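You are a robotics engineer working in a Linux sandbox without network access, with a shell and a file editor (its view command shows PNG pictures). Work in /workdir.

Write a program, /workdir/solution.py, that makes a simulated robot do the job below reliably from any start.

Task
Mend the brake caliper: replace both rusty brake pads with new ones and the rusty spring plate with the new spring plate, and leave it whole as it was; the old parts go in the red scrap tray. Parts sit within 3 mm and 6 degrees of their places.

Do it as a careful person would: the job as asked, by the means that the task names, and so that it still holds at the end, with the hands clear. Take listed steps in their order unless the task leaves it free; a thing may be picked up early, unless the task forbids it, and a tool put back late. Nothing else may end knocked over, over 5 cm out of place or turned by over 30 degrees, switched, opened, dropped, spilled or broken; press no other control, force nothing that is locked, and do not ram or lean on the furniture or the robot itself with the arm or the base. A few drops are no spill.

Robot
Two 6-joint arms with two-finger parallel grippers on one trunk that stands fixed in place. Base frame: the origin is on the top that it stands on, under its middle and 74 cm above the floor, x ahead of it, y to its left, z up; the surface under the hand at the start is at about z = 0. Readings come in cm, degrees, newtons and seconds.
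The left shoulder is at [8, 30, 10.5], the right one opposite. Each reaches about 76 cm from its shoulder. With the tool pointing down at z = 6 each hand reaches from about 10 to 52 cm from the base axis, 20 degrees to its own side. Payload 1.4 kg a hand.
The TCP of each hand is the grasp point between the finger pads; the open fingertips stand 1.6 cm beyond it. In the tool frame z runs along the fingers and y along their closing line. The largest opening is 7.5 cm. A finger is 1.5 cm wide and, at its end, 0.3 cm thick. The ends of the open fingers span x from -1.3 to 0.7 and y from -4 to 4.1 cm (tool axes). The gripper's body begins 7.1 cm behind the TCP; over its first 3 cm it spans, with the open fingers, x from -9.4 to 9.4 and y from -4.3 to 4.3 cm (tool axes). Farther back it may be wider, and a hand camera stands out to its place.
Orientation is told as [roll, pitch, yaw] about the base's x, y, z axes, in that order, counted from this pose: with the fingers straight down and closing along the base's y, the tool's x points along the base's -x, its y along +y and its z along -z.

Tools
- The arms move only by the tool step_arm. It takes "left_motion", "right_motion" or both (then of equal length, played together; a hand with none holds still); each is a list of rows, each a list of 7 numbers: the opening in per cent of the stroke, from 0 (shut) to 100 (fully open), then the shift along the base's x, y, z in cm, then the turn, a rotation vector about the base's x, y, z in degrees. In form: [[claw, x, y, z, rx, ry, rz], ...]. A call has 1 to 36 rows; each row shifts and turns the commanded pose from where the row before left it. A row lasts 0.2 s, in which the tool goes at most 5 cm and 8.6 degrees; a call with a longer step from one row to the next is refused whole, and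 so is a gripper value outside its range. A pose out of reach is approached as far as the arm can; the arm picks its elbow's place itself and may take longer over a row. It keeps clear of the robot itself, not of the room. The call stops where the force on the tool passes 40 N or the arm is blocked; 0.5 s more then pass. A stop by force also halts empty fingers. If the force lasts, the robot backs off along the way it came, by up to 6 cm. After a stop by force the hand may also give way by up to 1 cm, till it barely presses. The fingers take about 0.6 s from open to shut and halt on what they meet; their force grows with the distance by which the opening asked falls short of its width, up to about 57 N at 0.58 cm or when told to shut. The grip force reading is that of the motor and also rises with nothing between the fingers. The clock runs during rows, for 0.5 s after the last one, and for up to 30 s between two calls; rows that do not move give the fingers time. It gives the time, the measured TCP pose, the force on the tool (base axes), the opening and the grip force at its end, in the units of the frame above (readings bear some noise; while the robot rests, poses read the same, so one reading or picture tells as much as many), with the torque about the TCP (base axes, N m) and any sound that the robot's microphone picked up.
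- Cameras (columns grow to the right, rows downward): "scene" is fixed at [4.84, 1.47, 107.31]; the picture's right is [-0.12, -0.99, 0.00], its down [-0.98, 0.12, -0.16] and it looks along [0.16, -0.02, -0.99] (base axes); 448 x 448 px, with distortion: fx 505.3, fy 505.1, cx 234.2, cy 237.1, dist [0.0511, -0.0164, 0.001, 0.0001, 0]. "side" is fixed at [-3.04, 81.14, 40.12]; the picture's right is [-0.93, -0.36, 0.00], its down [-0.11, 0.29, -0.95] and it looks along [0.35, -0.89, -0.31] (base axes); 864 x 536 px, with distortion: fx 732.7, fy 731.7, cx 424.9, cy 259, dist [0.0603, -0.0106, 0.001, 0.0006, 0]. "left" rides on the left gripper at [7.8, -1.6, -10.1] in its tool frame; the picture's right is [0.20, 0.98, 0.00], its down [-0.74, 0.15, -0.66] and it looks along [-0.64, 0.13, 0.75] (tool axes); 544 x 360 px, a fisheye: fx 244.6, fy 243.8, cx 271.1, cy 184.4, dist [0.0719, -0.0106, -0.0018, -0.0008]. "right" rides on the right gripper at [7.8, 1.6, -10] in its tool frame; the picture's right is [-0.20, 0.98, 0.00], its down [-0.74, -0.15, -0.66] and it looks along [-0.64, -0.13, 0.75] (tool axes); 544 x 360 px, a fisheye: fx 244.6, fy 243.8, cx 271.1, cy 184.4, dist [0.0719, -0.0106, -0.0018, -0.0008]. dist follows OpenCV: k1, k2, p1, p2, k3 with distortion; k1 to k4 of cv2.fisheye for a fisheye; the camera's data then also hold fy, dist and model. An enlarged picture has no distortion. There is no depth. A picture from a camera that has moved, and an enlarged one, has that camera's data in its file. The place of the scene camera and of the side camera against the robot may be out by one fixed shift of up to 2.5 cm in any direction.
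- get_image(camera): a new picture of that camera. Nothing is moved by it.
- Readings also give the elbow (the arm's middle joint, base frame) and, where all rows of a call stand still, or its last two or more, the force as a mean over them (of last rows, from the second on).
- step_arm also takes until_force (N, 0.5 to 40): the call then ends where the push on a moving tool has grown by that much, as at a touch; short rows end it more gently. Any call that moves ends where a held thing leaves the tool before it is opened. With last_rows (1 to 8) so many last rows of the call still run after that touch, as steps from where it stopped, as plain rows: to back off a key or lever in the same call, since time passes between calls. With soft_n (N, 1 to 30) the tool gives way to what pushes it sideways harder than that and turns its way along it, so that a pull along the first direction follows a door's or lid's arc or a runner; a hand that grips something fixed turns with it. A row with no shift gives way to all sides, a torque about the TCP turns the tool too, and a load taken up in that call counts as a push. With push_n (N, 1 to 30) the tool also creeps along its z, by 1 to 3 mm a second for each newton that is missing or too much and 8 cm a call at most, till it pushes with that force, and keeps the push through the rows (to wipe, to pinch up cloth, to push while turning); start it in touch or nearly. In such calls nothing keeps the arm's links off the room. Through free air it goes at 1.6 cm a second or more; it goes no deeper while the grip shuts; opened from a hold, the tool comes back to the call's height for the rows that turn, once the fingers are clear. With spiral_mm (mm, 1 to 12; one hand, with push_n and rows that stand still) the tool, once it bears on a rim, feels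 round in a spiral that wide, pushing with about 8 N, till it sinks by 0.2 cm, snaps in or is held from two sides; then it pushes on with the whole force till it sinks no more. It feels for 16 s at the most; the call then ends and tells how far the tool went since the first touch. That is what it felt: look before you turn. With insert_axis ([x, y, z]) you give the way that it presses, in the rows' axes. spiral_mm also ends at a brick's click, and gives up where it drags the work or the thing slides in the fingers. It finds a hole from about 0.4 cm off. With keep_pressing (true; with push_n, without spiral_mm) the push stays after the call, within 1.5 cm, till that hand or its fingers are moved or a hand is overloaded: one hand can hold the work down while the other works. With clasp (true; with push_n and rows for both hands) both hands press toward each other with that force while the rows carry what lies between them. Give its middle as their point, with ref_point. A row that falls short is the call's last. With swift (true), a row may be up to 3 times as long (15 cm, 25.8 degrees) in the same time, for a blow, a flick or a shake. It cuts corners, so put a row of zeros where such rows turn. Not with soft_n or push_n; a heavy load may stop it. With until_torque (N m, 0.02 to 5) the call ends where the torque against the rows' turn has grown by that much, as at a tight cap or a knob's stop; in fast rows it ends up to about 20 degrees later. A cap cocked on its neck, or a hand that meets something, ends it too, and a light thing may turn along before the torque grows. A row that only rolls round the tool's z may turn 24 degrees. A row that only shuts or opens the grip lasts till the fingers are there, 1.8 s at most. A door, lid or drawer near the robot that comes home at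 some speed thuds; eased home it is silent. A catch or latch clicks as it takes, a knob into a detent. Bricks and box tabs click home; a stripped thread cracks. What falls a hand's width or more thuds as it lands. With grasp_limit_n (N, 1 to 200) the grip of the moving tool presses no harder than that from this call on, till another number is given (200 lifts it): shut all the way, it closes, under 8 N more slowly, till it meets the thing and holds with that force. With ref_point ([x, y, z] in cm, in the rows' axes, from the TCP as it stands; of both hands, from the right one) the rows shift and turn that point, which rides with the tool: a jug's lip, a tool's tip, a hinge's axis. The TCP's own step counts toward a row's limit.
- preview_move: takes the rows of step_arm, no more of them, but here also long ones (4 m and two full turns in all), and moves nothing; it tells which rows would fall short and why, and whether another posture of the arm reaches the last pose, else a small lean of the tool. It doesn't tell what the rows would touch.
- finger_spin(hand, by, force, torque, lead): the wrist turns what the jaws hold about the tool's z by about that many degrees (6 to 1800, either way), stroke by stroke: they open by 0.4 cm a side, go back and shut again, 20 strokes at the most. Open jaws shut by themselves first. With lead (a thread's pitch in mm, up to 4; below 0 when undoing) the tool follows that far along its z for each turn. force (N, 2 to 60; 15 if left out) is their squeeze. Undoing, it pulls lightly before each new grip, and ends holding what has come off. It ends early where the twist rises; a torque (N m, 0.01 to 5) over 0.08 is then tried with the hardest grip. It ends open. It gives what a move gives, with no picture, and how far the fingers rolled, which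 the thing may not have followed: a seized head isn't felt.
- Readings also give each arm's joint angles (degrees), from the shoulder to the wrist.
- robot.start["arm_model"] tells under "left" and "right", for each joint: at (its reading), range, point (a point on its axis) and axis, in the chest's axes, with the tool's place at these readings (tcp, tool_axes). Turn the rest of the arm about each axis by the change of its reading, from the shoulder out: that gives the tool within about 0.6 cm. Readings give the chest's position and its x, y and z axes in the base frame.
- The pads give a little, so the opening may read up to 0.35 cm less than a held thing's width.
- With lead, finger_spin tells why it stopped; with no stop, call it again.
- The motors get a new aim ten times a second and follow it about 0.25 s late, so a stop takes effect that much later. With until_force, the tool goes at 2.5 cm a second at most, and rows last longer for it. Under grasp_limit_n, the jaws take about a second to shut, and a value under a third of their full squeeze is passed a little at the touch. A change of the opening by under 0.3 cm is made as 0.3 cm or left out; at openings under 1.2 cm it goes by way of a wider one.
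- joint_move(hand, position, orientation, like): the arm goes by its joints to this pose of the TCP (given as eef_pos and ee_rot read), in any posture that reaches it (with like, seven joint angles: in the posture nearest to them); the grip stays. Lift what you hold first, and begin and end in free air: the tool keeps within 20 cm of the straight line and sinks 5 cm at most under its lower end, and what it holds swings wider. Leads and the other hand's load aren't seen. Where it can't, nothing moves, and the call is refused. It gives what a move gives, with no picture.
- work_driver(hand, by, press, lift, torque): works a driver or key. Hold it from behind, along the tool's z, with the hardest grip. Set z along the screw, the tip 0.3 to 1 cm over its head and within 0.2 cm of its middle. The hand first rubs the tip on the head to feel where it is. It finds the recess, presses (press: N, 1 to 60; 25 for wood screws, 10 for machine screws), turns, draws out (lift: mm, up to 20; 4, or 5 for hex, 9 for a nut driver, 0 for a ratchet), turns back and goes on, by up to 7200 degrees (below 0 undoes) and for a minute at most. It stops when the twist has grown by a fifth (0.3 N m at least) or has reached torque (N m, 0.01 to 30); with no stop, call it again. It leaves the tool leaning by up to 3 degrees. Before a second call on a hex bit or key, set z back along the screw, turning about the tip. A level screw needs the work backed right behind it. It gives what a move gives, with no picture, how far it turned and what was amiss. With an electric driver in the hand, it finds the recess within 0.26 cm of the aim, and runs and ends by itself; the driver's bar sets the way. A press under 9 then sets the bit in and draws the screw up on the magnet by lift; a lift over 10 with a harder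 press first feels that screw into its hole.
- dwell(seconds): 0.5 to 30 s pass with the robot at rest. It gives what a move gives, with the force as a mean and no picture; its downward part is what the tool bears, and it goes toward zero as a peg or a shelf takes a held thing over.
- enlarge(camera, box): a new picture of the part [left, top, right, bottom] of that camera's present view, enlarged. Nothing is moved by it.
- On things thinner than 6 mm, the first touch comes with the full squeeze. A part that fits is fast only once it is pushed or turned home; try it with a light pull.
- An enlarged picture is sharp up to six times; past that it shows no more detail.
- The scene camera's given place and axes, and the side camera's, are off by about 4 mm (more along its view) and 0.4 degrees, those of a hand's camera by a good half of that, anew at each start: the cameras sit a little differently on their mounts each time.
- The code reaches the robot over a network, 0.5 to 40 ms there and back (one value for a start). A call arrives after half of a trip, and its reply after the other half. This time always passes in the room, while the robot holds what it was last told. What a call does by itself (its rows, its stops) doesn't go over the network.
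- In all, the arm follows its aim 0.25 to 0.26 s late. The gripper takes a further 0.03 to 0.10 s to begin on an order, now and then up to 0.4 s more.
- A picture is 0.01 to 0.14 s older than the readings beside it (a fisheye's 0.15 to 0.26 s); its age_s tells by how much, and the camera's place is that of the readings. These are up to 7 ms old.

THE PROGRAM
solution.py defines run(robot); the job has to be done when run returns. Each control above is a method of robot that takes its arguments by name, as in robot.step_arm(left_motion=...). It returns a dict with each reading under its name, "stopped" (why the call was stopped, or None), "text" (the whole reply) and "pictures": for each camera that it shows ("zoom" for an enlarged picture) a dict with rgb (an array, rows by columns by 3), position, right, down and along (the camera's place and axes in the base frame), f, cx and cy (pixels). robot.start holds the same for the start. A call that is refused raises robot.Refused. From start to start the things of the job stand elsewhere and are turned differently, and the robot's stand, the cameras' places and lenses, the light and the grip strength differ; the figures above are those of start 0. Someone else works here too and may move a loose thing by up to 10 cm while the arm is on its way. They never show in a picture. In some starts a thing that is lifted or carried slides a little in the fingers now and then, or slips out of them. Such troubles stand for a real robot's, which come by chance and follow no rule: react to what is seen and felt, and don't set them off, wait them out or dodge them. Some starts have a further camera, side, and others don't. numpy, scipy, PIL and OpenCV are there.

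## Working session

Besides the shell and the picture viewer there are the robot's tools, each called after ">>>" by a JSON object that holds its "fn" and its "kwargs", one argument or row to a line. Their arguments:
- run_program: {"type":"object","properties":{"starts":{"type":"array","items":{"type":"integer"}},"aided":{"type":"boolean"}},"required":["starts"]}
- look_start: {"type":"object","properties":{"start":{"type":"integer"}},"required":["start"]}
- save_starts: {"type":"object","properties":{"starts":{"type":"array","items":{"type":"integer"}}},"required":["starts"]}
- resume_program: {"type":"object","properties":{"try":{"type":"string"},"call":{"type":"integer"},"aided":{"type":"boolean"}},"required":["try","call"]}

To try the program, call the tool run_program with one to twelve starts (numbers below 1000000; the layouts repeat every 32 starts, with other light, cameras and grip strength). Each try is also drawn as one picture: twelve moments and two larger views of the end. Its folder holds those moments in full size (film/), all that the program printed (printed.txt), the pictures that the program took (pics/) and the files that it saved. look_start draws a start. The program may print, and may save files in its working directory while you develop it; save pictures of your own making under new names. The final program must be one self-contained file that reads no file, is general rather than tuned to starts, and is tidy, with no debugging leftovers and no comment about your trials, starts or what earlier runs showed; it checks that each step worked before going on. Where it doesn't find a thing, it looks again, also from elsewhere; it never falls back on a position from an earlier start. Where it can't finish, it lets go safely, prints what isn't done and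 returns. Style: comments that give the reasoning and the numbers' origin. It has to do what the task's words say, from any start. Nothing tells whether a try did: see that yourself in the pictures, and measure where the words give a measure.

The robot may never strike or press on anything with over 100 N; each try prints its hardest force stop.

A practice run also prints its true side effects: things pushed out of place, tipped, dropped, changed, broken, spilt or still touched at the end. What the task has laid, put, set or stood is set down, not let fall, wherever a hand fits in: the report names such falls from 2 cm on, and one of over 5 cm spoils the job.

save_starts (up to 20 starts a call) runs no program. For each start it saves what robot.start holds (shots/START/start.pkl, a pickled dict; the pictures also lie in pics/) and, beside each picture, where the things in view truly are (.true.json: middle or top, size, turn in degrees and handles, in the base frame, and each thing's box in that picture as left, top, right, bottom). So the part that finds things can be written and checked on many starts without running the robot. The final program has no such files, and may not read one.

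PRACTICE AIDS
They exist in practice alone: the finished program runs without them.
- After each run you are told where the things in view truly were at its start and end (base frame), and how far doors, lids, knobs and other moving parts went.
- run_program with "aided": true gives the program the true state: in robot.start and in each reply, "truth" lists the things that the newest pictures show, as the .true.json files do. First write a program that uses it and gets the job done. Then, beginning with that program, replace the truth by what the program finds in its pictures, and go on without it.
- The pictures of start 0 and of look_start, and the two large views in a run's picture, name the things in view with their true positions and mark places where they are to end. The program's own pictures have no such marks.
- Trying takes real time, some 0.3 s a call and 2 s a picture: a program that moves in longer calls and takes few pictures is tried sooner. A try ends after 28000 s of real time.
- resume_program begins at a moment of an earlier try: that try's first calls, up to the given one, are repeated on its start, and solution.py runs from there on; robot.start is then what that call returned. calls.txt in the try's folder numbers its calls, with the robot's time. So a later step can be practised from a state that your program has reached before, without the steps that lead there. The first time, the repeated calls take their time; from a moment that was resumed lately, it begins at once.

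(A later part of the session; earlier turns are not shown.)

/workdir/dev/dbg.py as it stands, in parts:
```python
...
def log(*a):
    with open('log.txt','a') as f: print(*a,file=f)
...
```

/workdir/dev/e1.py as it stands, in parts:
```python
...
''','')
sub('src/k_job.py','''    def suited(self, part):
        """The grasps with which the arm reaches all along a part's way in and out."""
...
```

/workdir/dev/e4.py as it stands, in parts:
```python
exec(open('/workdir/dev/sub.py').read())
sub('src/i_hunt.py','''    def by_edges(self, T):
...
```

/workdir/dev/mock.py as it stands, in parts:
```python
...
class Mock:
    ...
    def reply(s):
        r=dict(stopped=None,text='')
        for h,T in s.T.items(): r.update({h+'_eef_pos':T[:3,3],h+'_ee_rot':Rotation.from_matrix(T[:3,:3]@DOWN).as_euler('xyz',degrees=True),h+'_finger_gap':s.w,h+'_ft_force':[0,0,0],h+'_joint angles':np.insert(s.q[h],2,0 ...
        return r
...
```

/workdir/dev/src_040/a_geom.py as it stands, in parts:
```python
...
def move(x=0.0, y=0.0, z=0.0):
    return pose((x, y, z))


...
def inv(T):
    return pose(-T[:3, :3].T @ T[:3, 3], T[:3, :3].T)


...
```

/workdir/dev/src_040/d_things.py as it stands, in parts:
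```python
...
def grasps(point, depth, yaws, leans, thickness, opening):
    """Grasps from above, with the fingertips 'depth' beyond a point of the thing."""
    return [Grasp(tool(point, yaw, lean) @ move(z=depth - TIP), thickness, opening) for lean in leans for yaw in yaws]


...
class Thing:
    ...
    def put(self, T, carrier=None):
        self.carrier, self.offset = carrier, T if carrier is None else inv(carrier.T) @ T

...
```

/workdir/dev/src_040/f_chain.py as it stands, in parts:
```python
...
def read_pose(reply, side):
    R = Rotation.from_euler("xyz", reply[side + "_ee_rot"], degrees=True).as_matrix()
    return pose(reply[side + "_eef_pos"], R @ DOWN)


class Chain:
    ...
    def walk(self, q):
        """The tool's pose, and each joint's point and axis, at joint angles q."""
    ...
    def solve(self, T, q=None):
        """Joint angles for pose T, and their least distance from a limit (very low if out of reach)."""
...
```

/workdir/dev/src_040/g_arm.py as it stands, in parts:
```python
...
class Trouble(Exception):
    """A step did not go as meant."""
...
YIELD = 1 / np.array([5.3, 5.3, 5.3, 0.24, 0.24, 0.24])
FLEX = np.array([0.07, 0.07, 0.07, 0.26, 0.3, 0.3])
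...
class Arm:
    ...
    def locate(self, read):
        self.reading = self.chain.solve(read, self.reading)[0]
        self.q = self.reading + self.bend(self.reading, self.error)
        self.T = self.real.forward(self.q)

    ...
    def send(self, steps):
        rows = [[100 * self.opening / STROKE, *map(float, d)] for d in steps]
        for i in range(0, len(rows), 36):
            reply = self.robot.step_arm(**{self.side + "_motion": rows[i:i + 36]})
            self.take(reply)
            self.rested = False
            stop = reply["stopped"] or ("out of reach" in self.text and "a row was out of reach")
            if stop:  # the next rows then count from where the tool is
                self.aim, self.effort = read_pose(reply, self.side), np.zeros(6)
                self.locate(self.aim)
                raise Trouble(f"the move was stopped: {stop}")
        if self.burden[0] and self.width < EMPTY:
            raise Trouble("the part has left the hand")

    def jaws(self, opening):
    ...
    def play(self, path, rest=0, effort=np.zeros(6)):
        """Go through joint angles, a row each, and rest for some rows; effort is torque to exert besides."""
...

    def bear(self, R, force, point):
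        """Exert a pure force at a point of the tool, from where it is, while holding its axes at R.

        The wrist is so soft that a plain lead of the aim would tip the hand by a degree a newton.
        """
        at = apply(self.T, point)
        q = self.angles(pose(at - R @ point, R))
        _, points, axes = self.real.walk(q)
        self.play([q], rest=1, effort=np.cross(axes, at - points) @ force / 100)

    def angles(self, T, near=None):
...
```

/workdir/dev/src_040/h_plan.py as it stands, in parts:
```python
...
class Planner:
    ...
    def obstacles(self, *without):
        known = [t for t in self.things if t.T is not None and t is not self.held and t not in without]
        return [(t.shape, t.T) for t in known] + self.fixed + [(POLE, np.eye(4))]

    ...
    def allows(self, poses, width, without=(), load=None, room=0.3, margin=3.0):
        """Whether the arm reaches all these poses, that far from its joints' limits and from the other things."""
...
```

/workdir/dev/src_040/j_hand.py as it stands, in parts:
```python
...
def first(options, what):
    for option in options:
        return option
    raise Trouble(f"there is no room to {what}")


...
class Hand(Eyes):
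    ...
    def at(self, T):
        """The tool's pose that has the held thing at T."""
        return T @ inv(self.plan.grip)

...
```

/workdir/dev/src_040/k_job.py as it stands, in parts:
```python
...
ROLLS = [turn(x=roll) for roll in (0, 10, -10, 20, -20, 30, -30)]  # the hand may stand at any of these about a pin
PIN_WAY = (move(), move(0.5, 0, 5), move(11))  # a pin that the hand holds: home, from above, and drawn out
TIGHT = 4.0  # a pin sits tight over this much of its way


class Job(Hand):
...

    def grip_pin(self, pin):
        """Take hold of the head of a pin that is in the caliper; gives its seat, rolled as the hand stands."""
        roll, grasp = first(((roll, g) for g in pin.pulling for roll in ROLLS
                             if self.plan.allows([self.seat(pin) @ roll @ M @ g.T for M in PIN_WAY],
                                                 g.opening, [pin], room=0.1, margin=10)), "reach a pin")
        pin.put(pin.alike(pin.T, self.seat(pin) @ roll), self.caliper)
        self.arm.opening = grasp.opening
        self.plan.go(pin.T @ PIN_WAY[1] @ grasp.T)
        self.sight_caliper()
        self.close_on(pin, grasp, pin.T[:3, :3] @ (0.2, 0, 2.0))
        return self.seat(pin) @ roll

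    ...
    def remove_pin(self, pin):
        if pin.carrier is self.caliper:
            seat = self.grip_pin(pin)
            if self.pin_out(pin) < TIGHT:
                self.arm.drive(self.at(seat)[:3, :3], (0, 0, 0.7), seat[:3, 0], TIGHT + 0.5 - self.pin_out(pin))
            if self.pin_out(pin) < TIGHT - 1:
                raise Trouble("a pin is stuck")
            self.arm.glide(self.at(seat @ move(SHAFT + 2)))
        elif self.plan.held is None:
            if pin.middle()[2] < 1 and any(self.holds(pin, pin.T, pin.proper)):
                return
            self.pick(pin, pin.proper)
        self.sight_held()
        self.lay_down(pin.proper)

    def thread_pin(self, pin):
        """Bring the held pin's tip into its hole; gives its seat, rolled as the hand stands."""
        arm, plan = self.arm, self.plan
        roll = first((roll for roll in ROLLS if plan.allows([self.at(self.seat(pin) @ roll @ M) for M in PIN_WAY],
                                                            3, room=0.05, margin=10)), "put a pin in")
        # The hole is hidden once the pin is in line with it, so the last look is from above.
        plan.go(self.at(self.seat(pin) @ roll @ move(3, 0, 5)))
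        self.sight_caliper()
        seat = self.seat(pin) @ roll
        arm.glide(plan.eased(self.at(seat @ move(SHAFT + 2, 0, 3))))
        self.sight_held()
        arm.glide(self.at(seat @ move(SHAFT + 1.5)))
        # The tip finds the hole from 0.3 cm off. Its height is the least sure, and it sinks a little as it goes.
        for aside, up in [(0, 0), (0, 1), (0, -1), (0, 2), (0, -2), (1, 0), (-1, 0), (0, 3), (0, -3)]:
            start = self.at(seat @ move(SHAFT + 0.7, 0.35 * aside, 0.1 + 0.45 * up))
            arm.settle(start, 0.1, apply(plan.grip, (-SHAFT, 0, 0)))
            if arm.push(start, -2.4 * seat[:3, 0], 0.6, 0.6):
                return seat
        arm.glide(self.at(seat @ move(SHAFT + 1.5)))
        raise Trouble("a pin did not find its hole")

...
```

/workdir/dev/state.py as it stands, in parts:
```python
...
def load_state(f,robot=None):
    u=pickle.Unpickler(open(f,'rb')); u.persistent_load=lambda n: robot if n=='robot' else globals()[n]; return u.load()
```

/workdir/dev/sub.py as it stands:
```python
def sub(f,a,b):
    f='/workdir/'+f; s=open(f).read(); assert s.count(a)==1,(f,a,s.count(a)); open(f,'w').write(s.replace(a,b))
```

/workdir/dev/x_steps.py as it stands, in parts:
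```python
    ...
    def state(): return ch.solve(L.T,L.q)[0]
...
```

```bash
cd /workdir && sed -n '458,545p' runs/040_start296/log.txt | grep -v "stops so far\|reaches   travel" | cut -c1-200; ls runs/040_start296/L*; cat src/i_hunt.py
```

```text
  L094_PIN close [ 35.41 -24.83   8.92] 3 truth []
     agree 0.34 [ 39.29 -22.53   7.08] up [ 0.04 -0.43  0.9 ] apart 0.52 16s
  L095_PIN wide [ 35.41 -24.83   8.92] 3 truth []
  f096_view
  f097_view
  f098_view
  f099_TRAY sight 0.60 219 [ 0.3  -0.57 -0.05  0.16 -0.25 -0.16]
  L100_PIN close [ 58.5 -27. ] 3 truth []
     agree 0.26 [ 67.01 -29.6    1.57] up [0.01 0.8  0.6 ] apart 1.10 11s
  f101_TRAY sight 0.71 320 [ 0.08 -0.28 -0.02  0.16  0.21  0.13]
  L102_PIN close [ 50.  -35.5] 3 truth []
     agree 0.23 [ 45.57 -25.17   0.37] up [-0.04  0.79 -0.61] apart 0.64 12s
  L103_PIN close [ 44.05 -23.67   3.48] 3 truth []
     agree 0.31 [ 36.19 -20.94   7.09] up [0.05 0.06 1.  ] apart 0.57 17s
  L104_PIN close [ 39.36 -26.37   0.9 ] 3 truth []
     agree 0.24 [ 42.15 -21.75   3.71] up [ 0.22 -0.59  0.78] apart 0.57 16s
  f105_PIN sight 0.65 187 [-0.19 -0.05 -0.01 -0.03  0.   -0.64]
  L106_PIN close [ 30.   -39.07   0.37] 3 truth []
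     agree 0.38 [ 27.   -50.36   1.17] up [ 0.2  -0.96 -0.19] apart 1.15 10s
  -> [('pin', [29.3, -52.4, 1.8], -41)] [[-1.1, 0.7, -2.2]]
===== fit_pin pin #498 1186s
===== pick pin  #498 1186s
  hold wanted 1.26 tip [ 1.46  0.   -0.5 ] dir [ 0.12  0.   -0.99] world dir [ 0.24 -0.21 -0.95] x [-0.71  0.63 -0.32] 0s
  f107_PIN sight 0.19 274 [-1.07 -0.02  0.2  -0.07  0.01 -0.36]
TROUBLE the pin is not where it was @fit_pin,fetch,g,pick #501
===== stand_back #501 1196s
===== withdraw #501 1196s
runs/040_start296/L094_PIN.jpg
runs/040_start296/L094_PIN.pkl
runs/040_start296/L095_PIN.jpg
runs/040_start296/L095_PIN.pkl
runs/040_start296/L100_PIN.jpg
runs/040_start296/L100_PIN.pkl
runs/040_start296/L102_PIN.jpg
runs/040_start296/L102_PIN.pkl
runs/040_start296/L103_PIN.jpg
runs/040_start296/L103_PIN.pkl
runs/040_start296/L104_PIN.jpg
runs/040_start296/L104_PIN.pkl
runs/040_start296/L106_PIN.jpg
runs/040_start296/L106_PIN.pkl
# ---------------------------------------------------------------------------
# Searching several pictures at once, for a part that may lie anyhow
# ---------------------------------------------------------------------------

# How pale and how rich each material's hue comes out in the pictures, as shares of that in TINTS.
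PALEST, RICHEST = np.array([(0, 0), (0.55, 0.9), (0.25, 0.65), (0.45, 0.9), (0.72, 1.15),
                            (0, 0), (0, 0), (0.55, 1.25), (0.55, 1)], np.float32).T


def grown(mask, radius):
    return cv2.dilate(mask.astype(np.uint8), np.ones((2 * int(radius) + 1,) * 2, np.uint8)) > 0


class Clues:
    """What each pixel says, from -1 to 1, for a material being there that the known things do not explain.

    Only what is above the cells of 'ground' counts; against the clutter beyond them, only colours do.
    """

    def __init__(self, pic, known, spot, ground):
        self.pic, self.known, self.scale = pic, known, pic.f[0] / norm(spot - pic.T[:3, 3])
        uv = np.stack(np.meshgrid(np.arange(pic.w), np.arange(pic.h)), -1)
        rays, (h, w) = pic.rays(uv[::2, ::2]), uv.shape[:2]
        depth, stuff, _ = cast([(shape, inv(pic.T) @ T) for shape, T in known], rays.reshape(-1, 3))
        depth, stuff, steep = (a.reshape(rays.shape[:2]).repeat(2, 0).repeat(2, 1)[:h, :w]
                               for a in (depth, stuff, -rays @ pic.T[2, :3]))
        bench, inside = np.isinf(depth), pic.inside(uv) & (steep > 0.3)
        backed = ground[cell_of(pic.on_level(uv, 0))] | ~bench
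        inside &= backed | ground[cell_of(pic.on_level(uv, PAD_HEIGHT))]
        self.depth = np.minimum(depth, pic.T[2, 3] / np.maximum(steep, 0.3)) * inside
        image = pic.features(max(0.7, 0.03 * self.scale))
        plain = image[bench & inside & backed]
        look = image - (np.median(plain, axis=0) if len(plain) > 3000 else TINTS[GREY])
        light, hue = look[..., 0], look[..., 1:]
        # How far each pixel's hue is from each material's, which glare washes out; and from those expected near it.
        own, glare = TINTS[:, 1:], np.interp(light, (0, 0.25), (1, 0.55))[..., None]
        strength = np.clip(hue @ own.T / ((own ** 2).sum(1) + 1e-6), glare * PALEST, RICHEST)
        off = np.linalg.norm(hue[:, :, None] - strength[..., None] * own, axis=-1).transpose(2, 0, 1)
        near = np.array([grown(stuff == k, 1 + 0.25 * self.scale) for k in range(len(TINTS))])
        self.says = np.clip((np.where(near, off, 0.3).min(0) - off) / 0.12, -1, 1).astype(np.float32)
        # Steel has the bench's hue, but stands out from it in small bright and dark patches.
        size = 2 * int(1.5 * self.scale) + 1
        even = cv2.medianBlur(np.clip(128 + 60 * light, 0, 255).astype(np.uint8), size) / 60 - 128 / 60
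        stands_out = np.clip(np.abs(light - even) / 0.1 - 1, -0.7, 1)
        self.says[STEEL] = np.minimum(self.says[STEEL] + stands_out * ~grown(~bench, 0.25 * self.scale), 1)
        self.says[BLACK] = np.minimum(np.clip((-light - 0.5) / 0.25, -1, 1), ~near[BLACK])
        self.says = np.clip(self.says, -1, 1) * inside
        self.says[[GREY, STEEL, BLACK]] *= backed

    def maps(self, blur):
        return np.array([cv2.GaussianBlur(says, (0, 0), blur * self.scale) for says in self.says])

    def weigh(self, maps, skin, R, p):
        """For many poses at once: what the pixels say that a part's faces would cover."""
        (P, normals, stuff), pic = skin, self.pic
        R, p = (pic.T[:3, :3].T @ R).astype(np.float32), apply(inv(pic.T), p).astype(np.float32)
        X, normals = P @ R.transpose(0, 2, 1) + p[:, None], normals @ R.transpose(0, 2, 1)
        far = np.linalg.norm(X, axis=-1)
        u, v = np.clip(np.round(pic.pixels(X)), 0, (pic.w - 1, pic.h - 1)).astype(int).transpose(2, 0, 1)
        facing = np.maximum(-(normals * X).sum(-1) / far, 0)
        return (facing * (far < self.depth[v, u] + 0.3) * maps[stuff, v, u]).mean(1)

    def guesses(self, skin, R):
        """Places for a part at each turn R: one of its points on a pixel of its material, near the surface there."""
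        P, _, stuff = skin
        k, found = CHANCE.integers(len(P), size=len(R)), np.full((len(R), 3), np.inf)
        for material in set(stuff):
            (v, u), chosen = np.nonzero(self.says[material] > 0.6), stuff[k] == material
            if len(u):
                i = CHANCE.integers(len(u), size=chosen.sum())
                far = self.depth[v[i], u[i]] - CHANCE.exponential(2.0, len(i))
                found[chosen] = apply(self.pic.T, self.pic.rays(np.c_[u[i], v[i]]) * far[:, None])
        return found - (R @ P[k, :, None])[..., 0]


def unlike(order, R, p, apart, count):
    """The first poses in that order that lie apart from all before them; a turn counts at a radius of 3 cm."""
    marks, kept = np.c_[p, 2 * R.reshape(-1, 9)], []
    for k in order:
        if not kept or np.linalg.norm(marks[kept] - marks[k], axis=1).min() > apart:
            kept.append(k)
            if len(kept) == count:
                break
    return kept


class Hunt:
    """The search for a part's pose in the clues of several pictures."""

    def __init__(self, looks, part):
        self.looks, self.part, self.middle, self.maps = looks, part, pose(part.shape.middle), {}
        P, normals, stuff = part.shape.skin(260)
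        self.skin = (P - part.shape.middle).astype(np.float32), normals.astype(np.float32), stuff

    def weigh(self, R, p, blur):
        """How well the colours suit the part at these turns and middles; about 0.2 where all of them do."""
        if blur not in self.maps:
            self.maps[blur] = [look.maps(blur) for look in self.looks]
        says = [look.weigh(maps, self.skin, R, p) for look, maps in zip(self.looks, self.maps[blur])]
        sunk = np.maximum(-(R[:, 2] @ self.skin[0].T + p[:, 2:]).min(1) - 0.2, 0)  # into the bench
        return np.mean(says, 0) - 0.05 * sunk

    def by_colour(self, spot, reach):
        """Poses within reach of a spot that suit the colours, the best first.

        Many guesses are shaken at random, ever more finely, and the worse ones dropped as they go.
        """
        rests, count = np.array(self.part.rests)[:, :3, :3], 12000 * len(self.looks)
        R = Rotation.from_quat(CHANCE.normal(size=(count, 4))).as_matrix()
        level = Rotation.from_rotvec(np.outer(CHANCE.uniform(0, 2 * np.pi, count // 2), UP)).as_matrix()
        R[::2] = level @ CHANCE.choice(rests, count // 2)
        p = np.vstack([look.guesses(self.skin, some) for look, some in zip(self.looks, np.split(R, len(self.looks)))])
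        keep = CHANCE.permutation(np.flatnonzero(np.linalg.norm(p[:, :2] - spot[:2], axis=1) < reach))[:8000]
        if not len(keep):
            return []
        R, p = R[keep], p[keep]
        for blur, survivors, shakes in [(0.5, 500, 12), (0.3, 150, 25), (0.15, 50, 40), (0.07, 20, 50)]:
            score = self.weigh(R, p, blur)
            keep = unlike(np.argsort(-score), R, p, 1.5 if survivors < 200 else 0.8, survivors)
            R, p, score = R[keep], p[keep], score[keep]
            for _ in range(shakes):
                step = CHANCE.normal(size=(2, len(p), 3)) * CHANCE.exponential(blur, (2, len(p), 1))
                R2, p2 = Rotation.from_rotvec(step[0] / 3).as_matrix() @ R, p + step[1]
                new = self.weigh(R2, p2, blur)
                better = new > score
                R[better], p[better], score[better] = R2[better], p2[better], new[better]
        return [pose(p[k], R[k]) @ inv(self.middle) for k in unlike(np.argsort(-score), R, p, 1.5, 8)]

    def by_edges(self, T):
        """The share of the part's edges that the pictures show, and its pose, after fits to all of them in turn.

        Any straight edge suits a part of the outline, so the share is cut where the colours speak against the pose.
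        """
        spread, fits = doubt([0.5] * 3 + [8] * 3, self.middle), []
        sway = doubt([0.12] * 3 + [0.4] * 3, self.middle)  # by which the arm's calibration errs from view to view
        for slack, look in itertools.product((0.7, 0.3), self.looks):
            fits.append(Fit(look.pic, self.part.shape, T, look.known, slack, spread + sway))
            T, spread = fits[-1].T, fits[-1].spread
        # Some edges suit by chance, so a pose that shows only a few counts for less, and in one picture for nothing.
        last = fits[-len(self.looks):]
        share = sum(fit.score * fit.count for fit in last) / (sum(fit.count for fit in last) + 40)
        P = apply(T, self.part.points)
        share *= sum(look.pic.inside(look.pic.project(P)).mean() > 0.5 for look in self.looks) > 1
        for shape, M in self.looks[0].known:  # the other of a pair is not the one sought
            if shape is self.part.shape and (shape.distance(apply(inv(M), P)) < 0.15).mean() > 0.6:
                share = 0.0
        colour = self.weigh(T[None, :3, :3], (T @ self.middle)[None, :3, 3], 0.07)[0]
        if self.part.shape is NEW_SPRING and T[2, 3] > DISC_TOP:  # on the caliper it mirrors the colours around it
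            colour += 0.03
        return share * np.interp(colour, (-0.05, 0, 0.05), (0.3, 0.8, 1)), T

    def best(self, spot, likely, perch):
        """The score and pose of the best fit near a spot: at one of the likely poses, on a raised place, or anyhow."""
        shape, hunted = self.part.shape, self.by_colour(spot, 10)
        found = [self.by_edges(T) for T in likely + hunted]
        # On the bench the part lies level. On a perch it may lean, and its colour is lost among the others there.
        places = [apply(T, shape.middle) for T in hunted[:1]] + [spot]
        sweeps = [(look, p, 0, [1, 1, 0.5, 3, 3, 6]) for look, p in zip(self.looks, places)]
        if norm(perch[:2] - spot[:2]) < 7:
            sweeps += [(look, perch, perch[2], [1, 1, 1, 8, 8, 8]) for look in self.looks]
        for look, p, level, prior in sweeps:
            if max(score for score, _ in found) < 0.5:
                rests = [move(z=level) @ rest for rest in self.part.rests]
                fit = sweep(look.pic, shape, rests, 360, p[:2], look.known, 5, prior)
                found += [self.by_edges(fit.T)] if fit else []
        # A fit often ends beside the right pose, or with the part the wrong way round.
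        for k in range(60):
            found.sort(key=lambda f: -f[0])
            if found[0][0] > 0.5 and k > 5:
                break
            over = turn(*90 * CHANCE.integers(1, 4) * CHANCE.choice(np.eye(3))) if k % 2 else np.eye(4)
            shaken = twist(CHANCE.normal(size=6) * np.r_[0.15 * (shape.high - shape.low), 7, 7, 7]) @ over
            found.append(self.by_edges(found[k // 2 % 3][1] @ self.middle @ shaken @ inv(self.middle)))
        return max(found, key=lambda f: f[0])
```

View /workdir/runs/040_start296/L094_PIN.jpg

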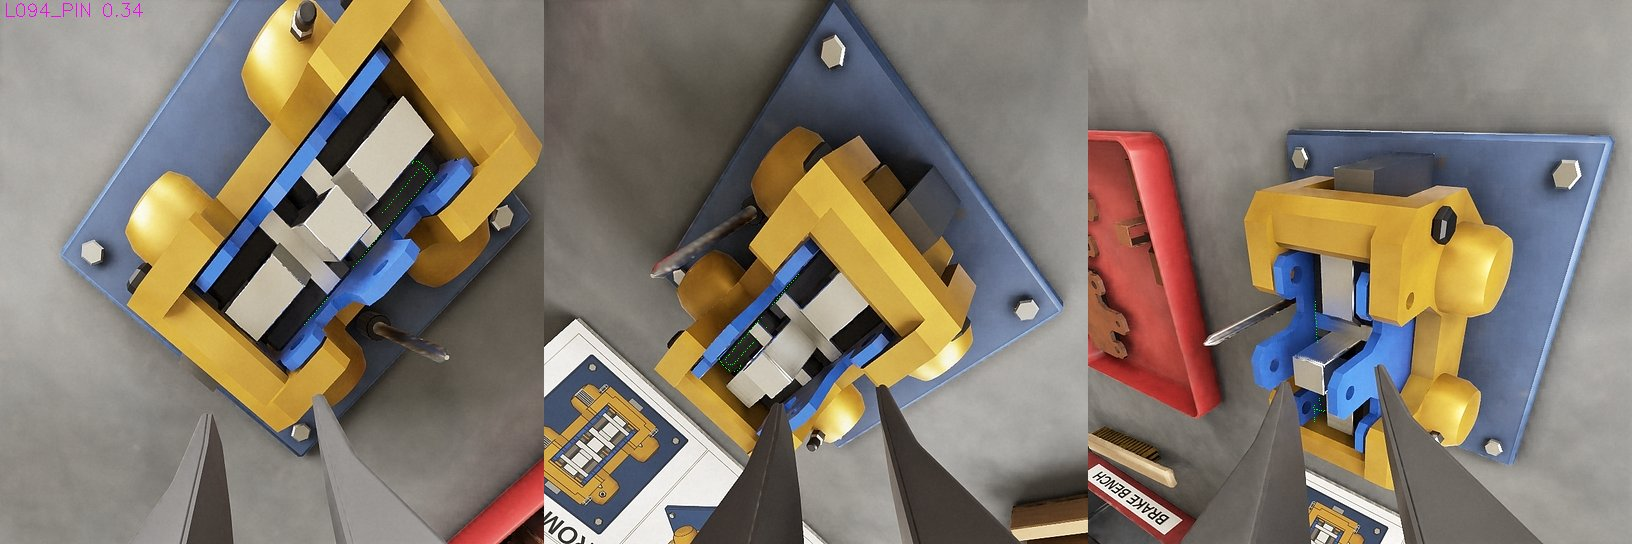

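```bash
cd /workdir && cat > /tmp/e2.py <<'EOF'
exec(open('dev/sub.py').read())
f='src/g_arm.py'
sub(f,'''            if stop:  # the next rows then count from where the tool is
                self.aim, self.effort = read_pose(reply, self.side), np.zeros(6)
                self.locate(self.aim)
                raise Trouble(f"the move was stopped: {stop}")
''','''            if stop:
                # The next rows count from where the tool is; but an aim that only fell short goes on pressing.
                if reply["stopped"] or not self.effort.any():
                    self.aim, self.effort = read_pose(reply, self.side), np.zeros(6)
                    self.locate(self.aim)
                raise Trouble(f"the move was stopped: {stop}")
''')
sub(f,'''    def bear(self, R, force, point):
''','''    def efforts(self, q, at, force):
        """The joints' torques for a force at a point; and the same, cut where the aim would lead beyond a limit."""
        _, points, axes = self.real.walk(q)
        wanted = np.cross(axes, at - points) @ force / 100
        down, up = np.maximum(np.array([q - self.real.low, self.real.high - q]) - 3, 0) / (YIELD + FLEX)
        return wanted, np.clip(wanted, -down, up)

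    def can_bear(self, T, force):
        return np.array_equal(*self.efforts(self.real.solve(T)[0], T[:3, 3], force))

    def bear(self, R, force, point):
''')
sub(f,'''        _, points, axes = self.real.walk(q)
        self.play([q], rest=1, effort=np.cross(axes, at - points) @ force / 100)
''','''        self.play([q], rest=1, effort=self.efforts(q, at, force)[1])
''')
f='src/k_job.py'
sub(f,'''TIGHT = 4.0  # a pin sits tight over this much of its way
''','''TIGHT = 4.0  # a pin sits tight over this much of its way
FIRM = 25.0  # the task's most force for a push fit
''')
sub(f,'''    def grip_pin(self, pin):
        """Take hold of the head of a pin that is in the caliper; gives its seat, rolled as the hand stands."""
        roll, grasp = first(((roll, g) for g in pin.pulling for roll in ROLLS
                             if self.plan.allows([self.seat(pin) @ roll @ M @ g.T for M in PIN_WAY],
                                                 g.opening, [pin], room=0.1, margin=10)), "reach a pin")
        pin.put(''','''    def stance(self, pin, grasps, sense):
        """A roll about a pin's seat, and a grasp, with which the hand can push the pin in (-1) or pull it out (1).

        Those come first where the wrist is far enough from its limits to lead by the full force.
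        """
        seat = self.seat(pin)

        def weak(option):
            roll, grasp = option
            return not self.arm.can_bear(seat @ roll @ move(TIGHT) @ grasp.T, sense * FIRM * seat[:3, 0])

        options = sorted(((roll, grasp) for grasp in grasps for roll in ROLLS), key=weak)
        return first(((roll, grasp) for roll, grasp in options
                      if self.plan.allows([seat @ roll @ M @ grasp.T for M in PIN_WAY],
                                          grasp.opening, [pin], room=0.05, margin=10)), "work a pin")

    def grip_pin(self, pin, sense):
        """Take hold of the head of a pin that is in the caliper; gives its seat, rolled as the hand stands."""
        roll, grasp = self.stance(pin, pin.pulling, sense)
        pin.put(''')
sub(f,'''            seat = self.grip_pin(pin)
            if self.pin_out''','''            seat = self.grip_pin(pin, 1)
            if self.pin_out''')
sub(f,'''            seat = self.grip_pin(pin)
        else:''','''            seat = self.grip_pin(pin, -1)
        else:''')
sub(f,'''        roll = first((roll for roll in ROLLS if plan.allows([self.at(self.seat(pin) @ roll @ M) for M in PIN_WAY],
                                                            3, room=0.05, margin=10)), "put a pin in")
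''','''        roll, _ = self.stance(pin, [pin.proper[0]._replace(T=inv(plan.grip))], -1)
''')
EOF
python3 /tmp/e2.py && dev/mk.sh src/*.py dev/state.py dev/dbg.py && cat > dev/t57.py <<'EOF'
exec(open('/workdir/dev/lib.py').read()); exec(open('/workdir/dev/state.py').read())
for d in sorted(glob.glob('runs/040_start*'))+sorted(glob.glob('runs/039_start*')):
    f=sorted(glob.glob(d+'/state_*.pkl'))
    if not f: continue
    j=load_state(f[0]); row=[]
    for pin in j.bench.pins:
        def show(gs,s):
            r,g=j.stance(pin,gs,s); S=j.seat(pin)
            T=S@r@g.T; q=j.arm.real.solve(T)[0]
            return '%3.0f/%d%s %.2f'%(np.degrees(np.arctan2(r[2,1],r[1,1])),[k for k,x in enumerate(gs) if x is g][0],' ' if j.arm.can_bear(S@r@move(4)@g.T,s*25*S[:3,0]) else '!',j.plan.room(q,3,j.plan.obstacles(pin)))
        row+=['pull '+show(pin.pulling,1),'push '+show(pin.pulling,-1)]+[show(grasps((1.4,0,0),.5,(0,),(l,),1,3),-1) for l in (1,7,13)]
    print(d[5:],j.arm.side[0],' | '.join(row))
EOF
python3 dev/t57.py
```

```text
040_start288 l pull   0/0  0.31 | push  10/0  0.24 |  30/0  0.43 |  20/0  0.30 |   0/0  0.32 | pull  10/0  0.34 | push  10/0  0.34 |  30/0  0.59 |  20/0  0.51 |  10/0  0.32
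040_start289 l pull   0/0  0.31 | push  10/0  0.24 |  20/0  0.47 |  10/0  0.32 |   0/0  0.32 | pull  10/0  0.34 | push  10/0  0.34 |  20/0  0.58 |  10/0  0.43 |  10/0  0.32
040_start291 r pull   0/0  0.31 | push   0/0  0.31 |  20/0  0.47 |  10/0  0.32 |   0/0  0.32 | pull  10/0  0.34 | push  10/0  0.34 |  20/0  0.59 |  10/0  0.43 |  10/0  0.32
040_start294 l pull   0/0  0.31 | push  10/0  0.24 |  20/0  0.47 |  10/0  0.32 |   0/0  0.32 | pull  10/0  0.34 | push  10/0  0.34 |  30/0  0.59 |  20/0  0.51 |  10/0  0.32
040_start296 r pull   0/0  0.31 | push   0/0  0.31 |  20/0  0.47 |  10/0  0.32 |   0/0  0.32 | pull  10/0  0.34 | push  10/0  0.34 |  20/0  0.59 |  10/0  0.43 |   0/0  0.32
040_start299 l pull   0/0  0.31 | push  10/0  0.24 |  30/0  0.43 |  20/0  0.30 |  10/0  0.20 | pull  10/0  0.34 | push  10/0  0.34 |  30/0  0.59 |  20/0  0.51 |  10/0  0.32
040_start301 r pull  10/0  0.24 | push  10/0  0.24 |  20/0  0.47 |  20/0  0.30 |  10/0  0.20 | pull  10/0  0.34 | push  10/0  0.34 |  20/0  0.58 |  20/0  0.51 |  10/0  0.32
040_start305 r pull   0/0  0.31 | push   0/0  0.31 |  20/0  0.47 |  10/0  0.32 |   0/0  0.32 | pull  10/0  0.34 | push  10/0  0.34 |  20/0  0.58 |  10/0  0.43 |  10/0  0.32
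040_start307 l pull   0/0  0.31 | push  10/0  0.24 |  30/0  0.43 |  20/0  0.30 |  10/0  0.20 | pull  20/0  0.44 | push  20/0  0.44 |  30/0  0.59 |  20/0  0.51 |  10/0  0.32
040_start311 l pull   0/0  0.31 | push  10/0  0.24 |  30/0  0.43 |  20/0  0.30 |  10/0  0.20 | pull  10/0  0.34 | push  10/0  0.34 |  30/0  0.59 |  20/0  0.51 |  10/0  0.32
040_start315 l pull   0/0  0.31 | push  10/0  0.24 |  30/0  0.43 |  20/0  0.30 |  10/0  0.20 | pull  10/0  0.34 | push  10/0  0.34 |  30/0  0.59 |  20/0  0.51 |  10/0  0.32
040_start319 l pull  10/0  0.24 | push  10/0  0.24 |  30/0  0.43 |  20/0  0.30 |  10/0  0.20 | pull  10/0  0.34 | push  20/0  0.44 |  30/0  0.59 |  20/0  0.51 |  10/0  0.32
039_start258 l pull  10/0  0.24 | push  10/0  0.24 |  30/0  0.42 |  20/0  0.30 |  10/0  0.20 | pull  20/0  0.44 | push  20/0  0.44 |  30/0  0.59 |  20/0  0.51 |  10/0  0.32
039_start260 r pull   0/0  0.31 | push   0/0  0.31 |  20/0  0.47 |  10/0  0.32 |   0/0  0.32 | pull   0/0  0.31 | push   0/0  0.31 |  10/0  0.55 |  10/0  0.43 |   0/0  0.32
039_start261 l pull   0/0  0.31 | push  10/0  0.24 |  30/0  0.43 |  20/0  0.30 |  10/0  0.20 | pull  10/0  0.34 | push  10/0  0.34 |  30/0  0.59 |  20/0  0.51 |  10/0  0.32
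039_start263 l pull   0/0  0.31 | push  10/0  0.24 |  30/0  0.43 |  20/0  0.30 |  10/0  0.20 | pull  10/0  0.34 | push  10/0  0.34 |  30/0  0.59 |  20/0  0.51 |  10/0  0.32
039_start265 r pull   0/0  0.31 | push  10/0  0.24 |  20/0  0.47 |  10/0  0.32 |   0/0  0.32 | pull  10/0  0.34 | push  10/0  0.34 |  20/0  0.59 |  10/0  0.43 |  10/0  0.32
039_start266 l pull   0/0  0.31 | push  10/0  0.24 |  30/0  0.43 |  20/0  0.30 |  10/0  0.20 | pull  10/0  0.34 | push  10/0  0.34 |  30/0  0.59 |  20/0  0.51 |  10/0  0.32
039_start268 r pull   0/0  0.31 | push   0/0  0.31 |  20/0  0.47 |  10/0  0.32 |   0/0  0.32 | pull  10/0  0.34 | push  10/0  0.34 |  20/0  0.58 |  10/0  0.43 |  10/0  0.32
039_start270 l pull   0/0  0.31 | push  10/0  0.24 |  30/0  0.43 |  20/0  0.30 |  10/0  0.20 | pull  10/0  0.34 | push  10/0  0.34 |  30/0  0.59 |  20/0  0.51 |  10/0  0.32
039_start271 l pull   0/0  0.31 | push  10/0  0.24 |  30/0  0.43 |  10/0  0.32 |   0/0  0.32 | pull  10/0  0.34 | push  10/0  0.34 |  30/0  0.59 |  20/0  0.51 |  10/0  0.32
039_start274 l pull   0/0  0.31 | push  10/0  0.24 |  30/0  0.43 |  20/0  0.30 |  10/0  0.20 | pull  10/0  0.34 | push  10/0  0.34 |  30/0  0.59 |  20/0  0.51 |  10/0  0.32
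039_start276 r pull  10/0  0.24 | push  10/0  0.24 |  10/0  0.49 |  10/0  0.32 |  10/0  0.20 | pull  10/0  0.34 | push  10/0  0.34 |  10/0  0.55 |  10/0  0.43 |  10/0  0.32
```

```bash
cd /workdir && cat > dev/t58.py <<'EOF'
import glob,re
out=[]
for d in sorted(glob.glob('runs/0[34][0-9]_start*/log.txt')):
    L=open(d).read(); row=[]
    for kind in ('remove_pin','fit_pin'):
        for m in re.finditer(r'===== %s .*?(?====== (remove_pin|fit_pin|scrap|stand_back))'%kind,L,re.S):
            F=[float(x) for x in re.findall(r'drive +bear.* F ([\d.]+)',m[0])]
            if F: row.append(kind[0]+'%.0f'%max(F))
    if row: out.append(d[5:-8].replace('_start',':')+' '+' '.join(row))
print(' | '.join(out))
EOF
python3 dev/t58.py; grep -n "drive     bear\|fit_pin   bear" runs/040_start288/log.txt | tail -42 | cut -c1-170
```

```text
030:167 r20 r16 f17 f16 | 030:171 r16 r16 f21 f16 | 030:173 r21 r16 f21 f17 | 030:176 r16 r16 f16 f16 | 030:178 r16 r21 f23 f16 | 030:179 r16 r15 f20 f22 | 030:181 r15 r18 f18 f17 | 030:183 r18 r16 | 030:185 r16 r20 f15 f25 | 030:186 r18 r14 f20 f21 | 030:189 r22 r19 f18 f19 | 030:191 r18 r15 f24 f22 f20 | 032:193 r21 r19 f19 f14 | 032:196 r20 r16 f20 f17 | 032:199 r19 r20 f22 f15 | 032:202 r16 r13 | 032:205 r14 r22 f22 f18 | 032:214 r18 r16 f16 f19 | 035:202 f18 f15 | 036:224 r18 r17 f22 f13 | 036:225 r17 r22 f16 f21 | 036:227 r18 r15 f19 f18 | 036:230 r19 r15 f18 f15 | 036:232 r21 r15 | 036:235 r19 r16 f23 f14 | 036:237 r18 r16 f14 f15 | 036:240 r20 r15 f18 f18 | 036:243 r16 r15 f14 f16 | 036:247 r16 r16 f14 f19 | 036:249 r20 r19 f18 f22 | 036:253 r15 r13 f17 f19 | 039:258 r18 r13 f21 f15 | 039:260 r18 r19 f21 f17 | 039:261 r20 r21 f18 f20 | 039:263 r17 r18 f14 f19 | 039:265 r18 r22 f15 f20 | 039:266 r18 r24 f15 f19 | 039:268 r16 r19 f15 f20 |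 039:270 r16 r14 f16 f13 | 039:271 r17 r20 f14 f18 | 039:274 r17 r19 f15 f19 | 039:276 r16 r17 f18 f17 | 040:288 r17 r17 f14 f16 | 040:289 r18 r21 f19 f20 | 040:291 r14 r16 f16 f17 | 040:294 r19 r21 f19 f17 | 040:296 r16 r14 f21 | 040:299 r16 r19 f20 f15 | 040:301 r14 r16 f14 f16 | 040:305 r18 r17 f17 f21 | 040:307 r17 r21 f18 f18 | 040:311 r16 r14 f17 f14 | 040:315 r15 r14 f17 f17 | 040:319 r13 r14 f15 f15
103:    drive     bear   H [4.33 3.58 8.47] e [ 0.09 -0.03 -0.01] [ 0.2 -0.3 -0.1] f [-15.  -4.  -6.] w 1.16 F 12.6 #117
104:    drive     bear   H [4.44 3.6  8.5 ] e [0.11 0.02 0.02] [ 0.2 -0.3  0. ] f [-18.  -2.  -7.] w 1.16 F 13.5 #118
105:    drive     bear   H [4.61 3.62 8.49] e [ 0.16  0.02 -0.01] [ 0.2 -0.3  0.1] f [-20.  -7.  -8.] w 1.16 F 14.4 #119
106:    drive     bear   H [4.92 3.64 8.47] e [ 0.3   0.02 -0.02] [ 0.1 -0.4  0.1] f [-22.  -7.  -9.] w 1.16 F 15.1 #120
107:    drive     bear   H [5.18 3.65 8.48] e [0.26 0.01 0.02] [-0.  -0.5  0.1] f [-23.  -9.  -8.] w 1.16 F 15.4 #121
108:    drive     bear   H [5.46 3.63 8.46] e [ 0.26 -0.01 -0.02] [-0.  -0.7  0. ] f [-11.   4.  -1.] w 1.16 F 15.9 #122
109:    drive     bear   H [5.83 3.64 8.46] e [ 0.36  0.01 -0.  ] [ 0.1 -0.9  0.1] f [-22.  -7.  -8.] w 1.16 F 16.3 #123
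110:    drive     bear   H [6.27 3.63 8.44] e [ 0.43 -0.02 -0.02] [ 0.3 -0.8 -0.1] f [-21.  -4.  -7.] w 1.16 F 16.5 #124
111:    drive     bear   H [6.93 3.66 8.47] e [0.65 0.03 0.03] [ 0.3 -1.3  0.1] f [-22.  -6.  -7.] w 1.16 F 16.6 #125
112:    drive     bear   H [7.61 3.69 8.51] e [0.66 0.04 0.04] [ 0.2 -1.4  0.1] f [-22.  -8.  -9.] w 1.16 F 16.0 #126
114:    drive     bear   H [12.94  4.66  9.47] e [5.15 0.88 1.16] [  2.4 -12.4  -2.5] f [-7. -5. -3.] w 1.16 F 15.5 #127
361:    drive     bear   H [ 8.06 -3.87  8.57] e [ 0.05 -0.09 -0.04] [-0.2 -0.4 -0.3] f [-2. -2. -5.] w 1.12 F 6.0 #383
362:    drive     bear   H [ 8.08 -3.92  8.6 ] e [ 0.02 -0.04  0.02] [-0.1 -0.  -0.4] f [-1. -2. -5.] w 1.12 F 8.0 #384
363:    drive     bear   H [ 7.99 -3.89  8.6 ] e [-0.09  0.03 -0.  ] [-0.1  0.1 -0.3] f [14.  4.  1.] w 1.12 F 10.0 #385
364:    drive     bear   H [ 7.91 -3.91  8.57] e [-0.08 -0.02 -0.03] [ 0.   0.  -0.3] f [14.  2.  2.] w 1.12 F 10.9 #386
365:    drive     bear   H [ 7.89 -3.9   8.55] e [-0.02  0.   -0.02] [ 0.1  0.2 -0.3] f [13.  2. -1.] w 1.12 F 11.8 #387
366:    drive     bear   H [ 7.5  -3.87  8.51] e [-0.38  0.04 -0.05] [-0.2  0.7  0.1] f [10.  1. -2.] w 1.12 F 13.8 #388
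367:    drive     bear   H [ 6.98 -3.88  8.54] e [-0.5  -0.02  0.03] [-0.   0.9 -0.2] f [18.  3.  3.] w 1.12 F 14.0 #389
368:    drive     bear   H [ 6.37 -3.91  8.55] e [-0.59 -0.02 -0.  ] [0.1 1.2 0. ] f [16.  1.  1.] w 1.12 F 13.8 #390
369:    drive     bear   H [ 5.71 -3.91  8.53] e [-0.63 -0.   -0.02] [ 0.2  1.2 -0.1] f [16.  2.  3.] w 1.12 F 13.4 #391
370:    drive     bear   H [ 5.07 -3.93  8.56] e [-0.62 -0.02  0.03] [-0.1  1.1 -0.2] f [16.  3.  2.] w 1.12 F 12.9 #392
371:    drive     bear   H [ 4.56 -3.98  8.57] e [-0.49 -0.07  0.01] [ 0.3  1.  -0.4] f [15.  4.  3.] w 1.12 F 12.4 #393
373:    drive     bear   H [ 4.04 -3.91  8.55] e [-0.51  0.08 -0.02] [0.3 1.  0. ] f [15.  3.  2.] w 1.12 F 12.3 #394
374:    fit_pin   bear   H [ 3.96 -3.88  8.56] e [-0.08  0.02  0.03] [ 0.2  0.1 -0.1] f [17.  2.  3.] w 1.12 F 10.4 #395
375:    fit_pin   bear   H [ 3.94 -3.87  8.55] e [-0.01  0.   -0.01] [ 0.2  0.  -0.1] f [ 8. -3. -0.] w 1.12 F 10.4 #396
376:    fit_pin   bear   H [ 3.97 -3.89  8.55] e [ 0.03 -0.01  0.01] [-0.1 -0.2  0.1] f [-4. -3. -6.] w 1.12 F 1.2 #397
415:    drive     bear   H [8.13 3.76 8.6 ] e [-0.37 -0.12 -0.01] [-0.5  0.4  0.2] f [-5. -4. -5.] w 1.16 F 6.0 #436
416:    drive     bear   H [7.99 3.77 8.65] e [-0.14 -0.    0.06] [0.2 0.1 0. ] f [12.  3.  3.] w 1.16 F 6.2 #437
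417:    drive     bear   H [8.   3.76 8.65] e [ 0.01 -0.01  0.  ] [0.2 0.  0. ] f [ 7. -2. -3.] w 1.16 F 7.0 #438
418:    drive     bear   H [8.02 3.73 8.64] e [ 0.01 -0.03 -0.01] [-0.3 -0.2  0.1] f [ 1. -5. -5.] w 1.16 F 9.0 #439
419:    drive     bear   H [7.91 3.72 8.62] e [-0.1  -0.02 -0.02] [-0.1  0.1 -0.3] f [18.  4.  2.] w 1.16 F 11.0 #440
420:    drive     bear   H [7.88 3.75 8.67] e [-0.04  0.03  0.05] [-0.  -0.2 -0.2] f [17.  3.  3.] w 1.16 F 11.8 #441
421:    drive     bear   H [7.9  3.75 8.7 ] e [0.02 0.01 0.03] [ 0.  -0.2  0. ] f [17.  2.  1.] w 1.16 F 13.8 #442
422:    drive     bear   H [7.02 3.7  8.76] e [-0.85 -0.03  0.02] [-0.6  1.8  0.5] f [11.  1. -3.] w 1.16 F 15.8 #443
423:    drive     bear   H [5.67 3.66 8.68] e [-1.29 -0.04 -0.1 ] [-0.3  3.   0.5] f [17.  4. -2.] w 1.16 F 14.7 #444
424:    drive     bear   H [4.68 3.64 8.73] e [-0.95 -0.03  0.07] [0.1 2.2 0.4] f [17.  3.  1.] w 1.16 F 12.5 #445
425:    drive     bear   H [4.37 3.7  8.69] e [-0.29  0.05 -0.01] [0.1 0.7 0.3] f [15.  1. -1.] w 1.16 F 11.1 #446
426:    drive     bear   H [4.23 3.71 8.66] e [-0.14  0.01 -0.01] [-0.2 -0.1 -0.1] f [ 5. -5. -6.] w 1.16 F 11.5 #447
428:    drive     bear   H [3.97 3.73 8.62] e [-0.25  0.03 -0.05] [0.  0.3 0.2] f [16.  4. -0.] w 1.16 F 12.3 #448
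429:    fit_pin   bear   H [3.95 3.73 8.62] e [-0.02 -0.01  0.01] [-0.1  0.   0.1] f [15.  2. -0.] w 1.16 F 10.4 #449
430:    fit_pin   bear   H [3.91 3.75 8.61] e [-0.03  0.02 -0.01] [-0.2 -0.   0.1] f [17.  1.  1.] w 1.16 F 10.4 #450
431:    fit_pin   bear   H [3.93 3.81 8.59] e [ 0.01  0.06 -0.01] [ 0.1 -0.2  0.2] f [9. 4. 1.] w 1.16 F 1.2 #451
```

```bash
cd /workdir && cat dev/t15.py; cat dev/t24.py | head -40; ls runs/*/L*_PIN.pkl | wc -l; grep -n "^PIN\b\|^PIN =\|^HEADS\|^SHAFT\|^HEAD_" -A3 src/d_parts.py | head -40
```

```text
exec(open('/workdir/dev/lib.py').read()); exec(open('/workdir/dev/state.py').read())
import re
for f in sys.argv[1:]:
    d=loadlooks(f); th=d['thing']; j=load_state(sorted(glob.glob(os.path.dirname(f)+'/state_*.pkl'))[0]); g=j.ground()
    if not d['truth'] or len(d['views'])<2 or not d['close']: continue
    spot=np.r_[d['spot'][:2], np.interp(norm(d['spot'][:2] - j.caliper.T[:2, 3]), (6, 16), (8, 2))]
    if min(norm(spot[:2]-c[:2]) for c,_,_ in d['truth'])>float(os.environ.get("FAR",35)): continue
    t=time.time(); H=Hunt([Clues(p,k,spot,g) for p,k in d['views']],th)
    err=lambda T:min(norm(apply(T,th.shape.middle)-c) for c,_,_ in d['truth'])
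    s,T=H.best(spot,[d['T']]+[d['seat']@pose(x) for x in th.shifts()],apply(j.caliper.T,SPRING_SEAT[:3,3]))
    m=H.weigh(T[None,:3,:3],(T@H.middle)[None,:3,3],.07)[0]
    print(f[-28:].ljust(28),len(H.looks),'truth at %2.0f'%min(norm(spot[:2]-c[:2]) for c,_,_ in d['truth']),'| %.2f m%.3f e%.1f'%(s,m,err(T)),'%.0fs'%(time.time()-t),flush=True)
exec(open('/workdir/dev/lib.py').read()); exec(open('/workdir/dev/state.py').read())
import random
rows=pickle.load(open('/workdir/dev/lrows.pkl','rb')); random.seed(0); groups=collections.defaultdict(list)
def lost(d):
    kn=[apply(M,s.middle) for s,M in d['views'][0][1] if s is d['thing'].shape]
    return [np.array(c) for c,_,_ in d['truth'] if all(norm(k-c)>2.2 for k in kn)]
if not os.path.exists('/workdir/dev/lset.pkl'):
    for n,_,_ in rows:
        d=loadlooks(f'/workdir/runs/{n}.pkl'); c=lost(d)
        if len(c)!=1: continue
        near=norm(np.array(d['spot'][:2])-c[0][:2])<10
        groups[(n.split('/')[0],d['part'],tuple((c[0]/2).round()),near)].append(n)
    S=[]
    for k,v in groups.items(): S+=[(n,k[3]) for n in (v[:2] if k[3] and k[1]=='new pad' else v[:1] if k[3] else random.sample(v,min(len(v),4 if k[1]=='new pad' else 1)))]
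    pickle.dump(S,open('/workdir/dev/lset.pkl','wb')); print(len(S),sum(n for _,n in S)); sys.exit()
S=pickle.load(open('/workdir/dev/lset.pkl','rb')); k=int(sys.argv[1]); out={}
if os.path.exists(f"/workdir/dev/cand{k}.pkl"): out=pickle.load(open(f"/workdir/dev/cand{k}.pkl","rb"))
import resource; resource.setrlimit(resource.RLIMIT_AS,(3<<30,3<<30))
for n,near in [s for s in S[k::2] if s[0] not in out]:
    f=f'/workdir/runs/{n}.pkl'; d=loadlooks(f); th=d['thing']; j=load_state(sorted(glob.glob(os.path.dirname(f)+'/state_*.pkl'))[0]); g=j.ground(); c=lost(d)[0]
    spot=np.r_[d['spot'][:2], np.interp(norm(d['spot'][:2] - j.caliper.T[:2, 3]), (6, 16), (8, 2))]
    t=time.time(); H=Hunt([Clues(p,kn,spot,g) for p,kn in d['views']],th); C=[]
    def be(T,_f=H.by_edges):
        s,T=_f(T); C.append((s,T)); return s,T
    H.by_edges=be
    likely=[d['seat']@pose(x) for x in th.shifts()]+([d['T']] if d['T'] is not None else [])
    s,T=H.best(spot,likely); out[n]=dict(C=C,c=c,nl=len(likely),near=near,spot=spot)
    print(n.ljust(30),'near' if near else 'far ','%.2f e%.1f'%(s,norm(apply(T,th.shape.middle)-c)),'%.0fs'%(time.time()-t),resource.getrusage(0).ru_maxrss>>10,'MB',flush=True)
    del H,be; import gc; gc.collect(); pickle.dump(out,open(f'/workdir/dev/cand{k}.pkl','wb'))
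104
12:SHAFT, SHAFT_RADIUS = 8.5, 0.25               # a pin
13-HEAD, HEAD_RADIUS = 2.2, 0.63
14-TRAY_FLOOR, TRAY_RIM, TRAY_INSIDE = 0.4, 3.5, (10.2, 11.2)
15-
--
95:HEADS = Shape(sum((placed(pin_solids()[:1], T) for T in PIN_SEATS), []))
96-FINGERS = [Shape(mirrored(finger_solids(), 1)[k:k + 3]) for k in (0, 3)]
97-PALM = Shape(palm_solids())
98-CAMERA = Shape(block(GREY, (0, 9.6), (-2.9, 2.9), (-13, -9.8)))
```

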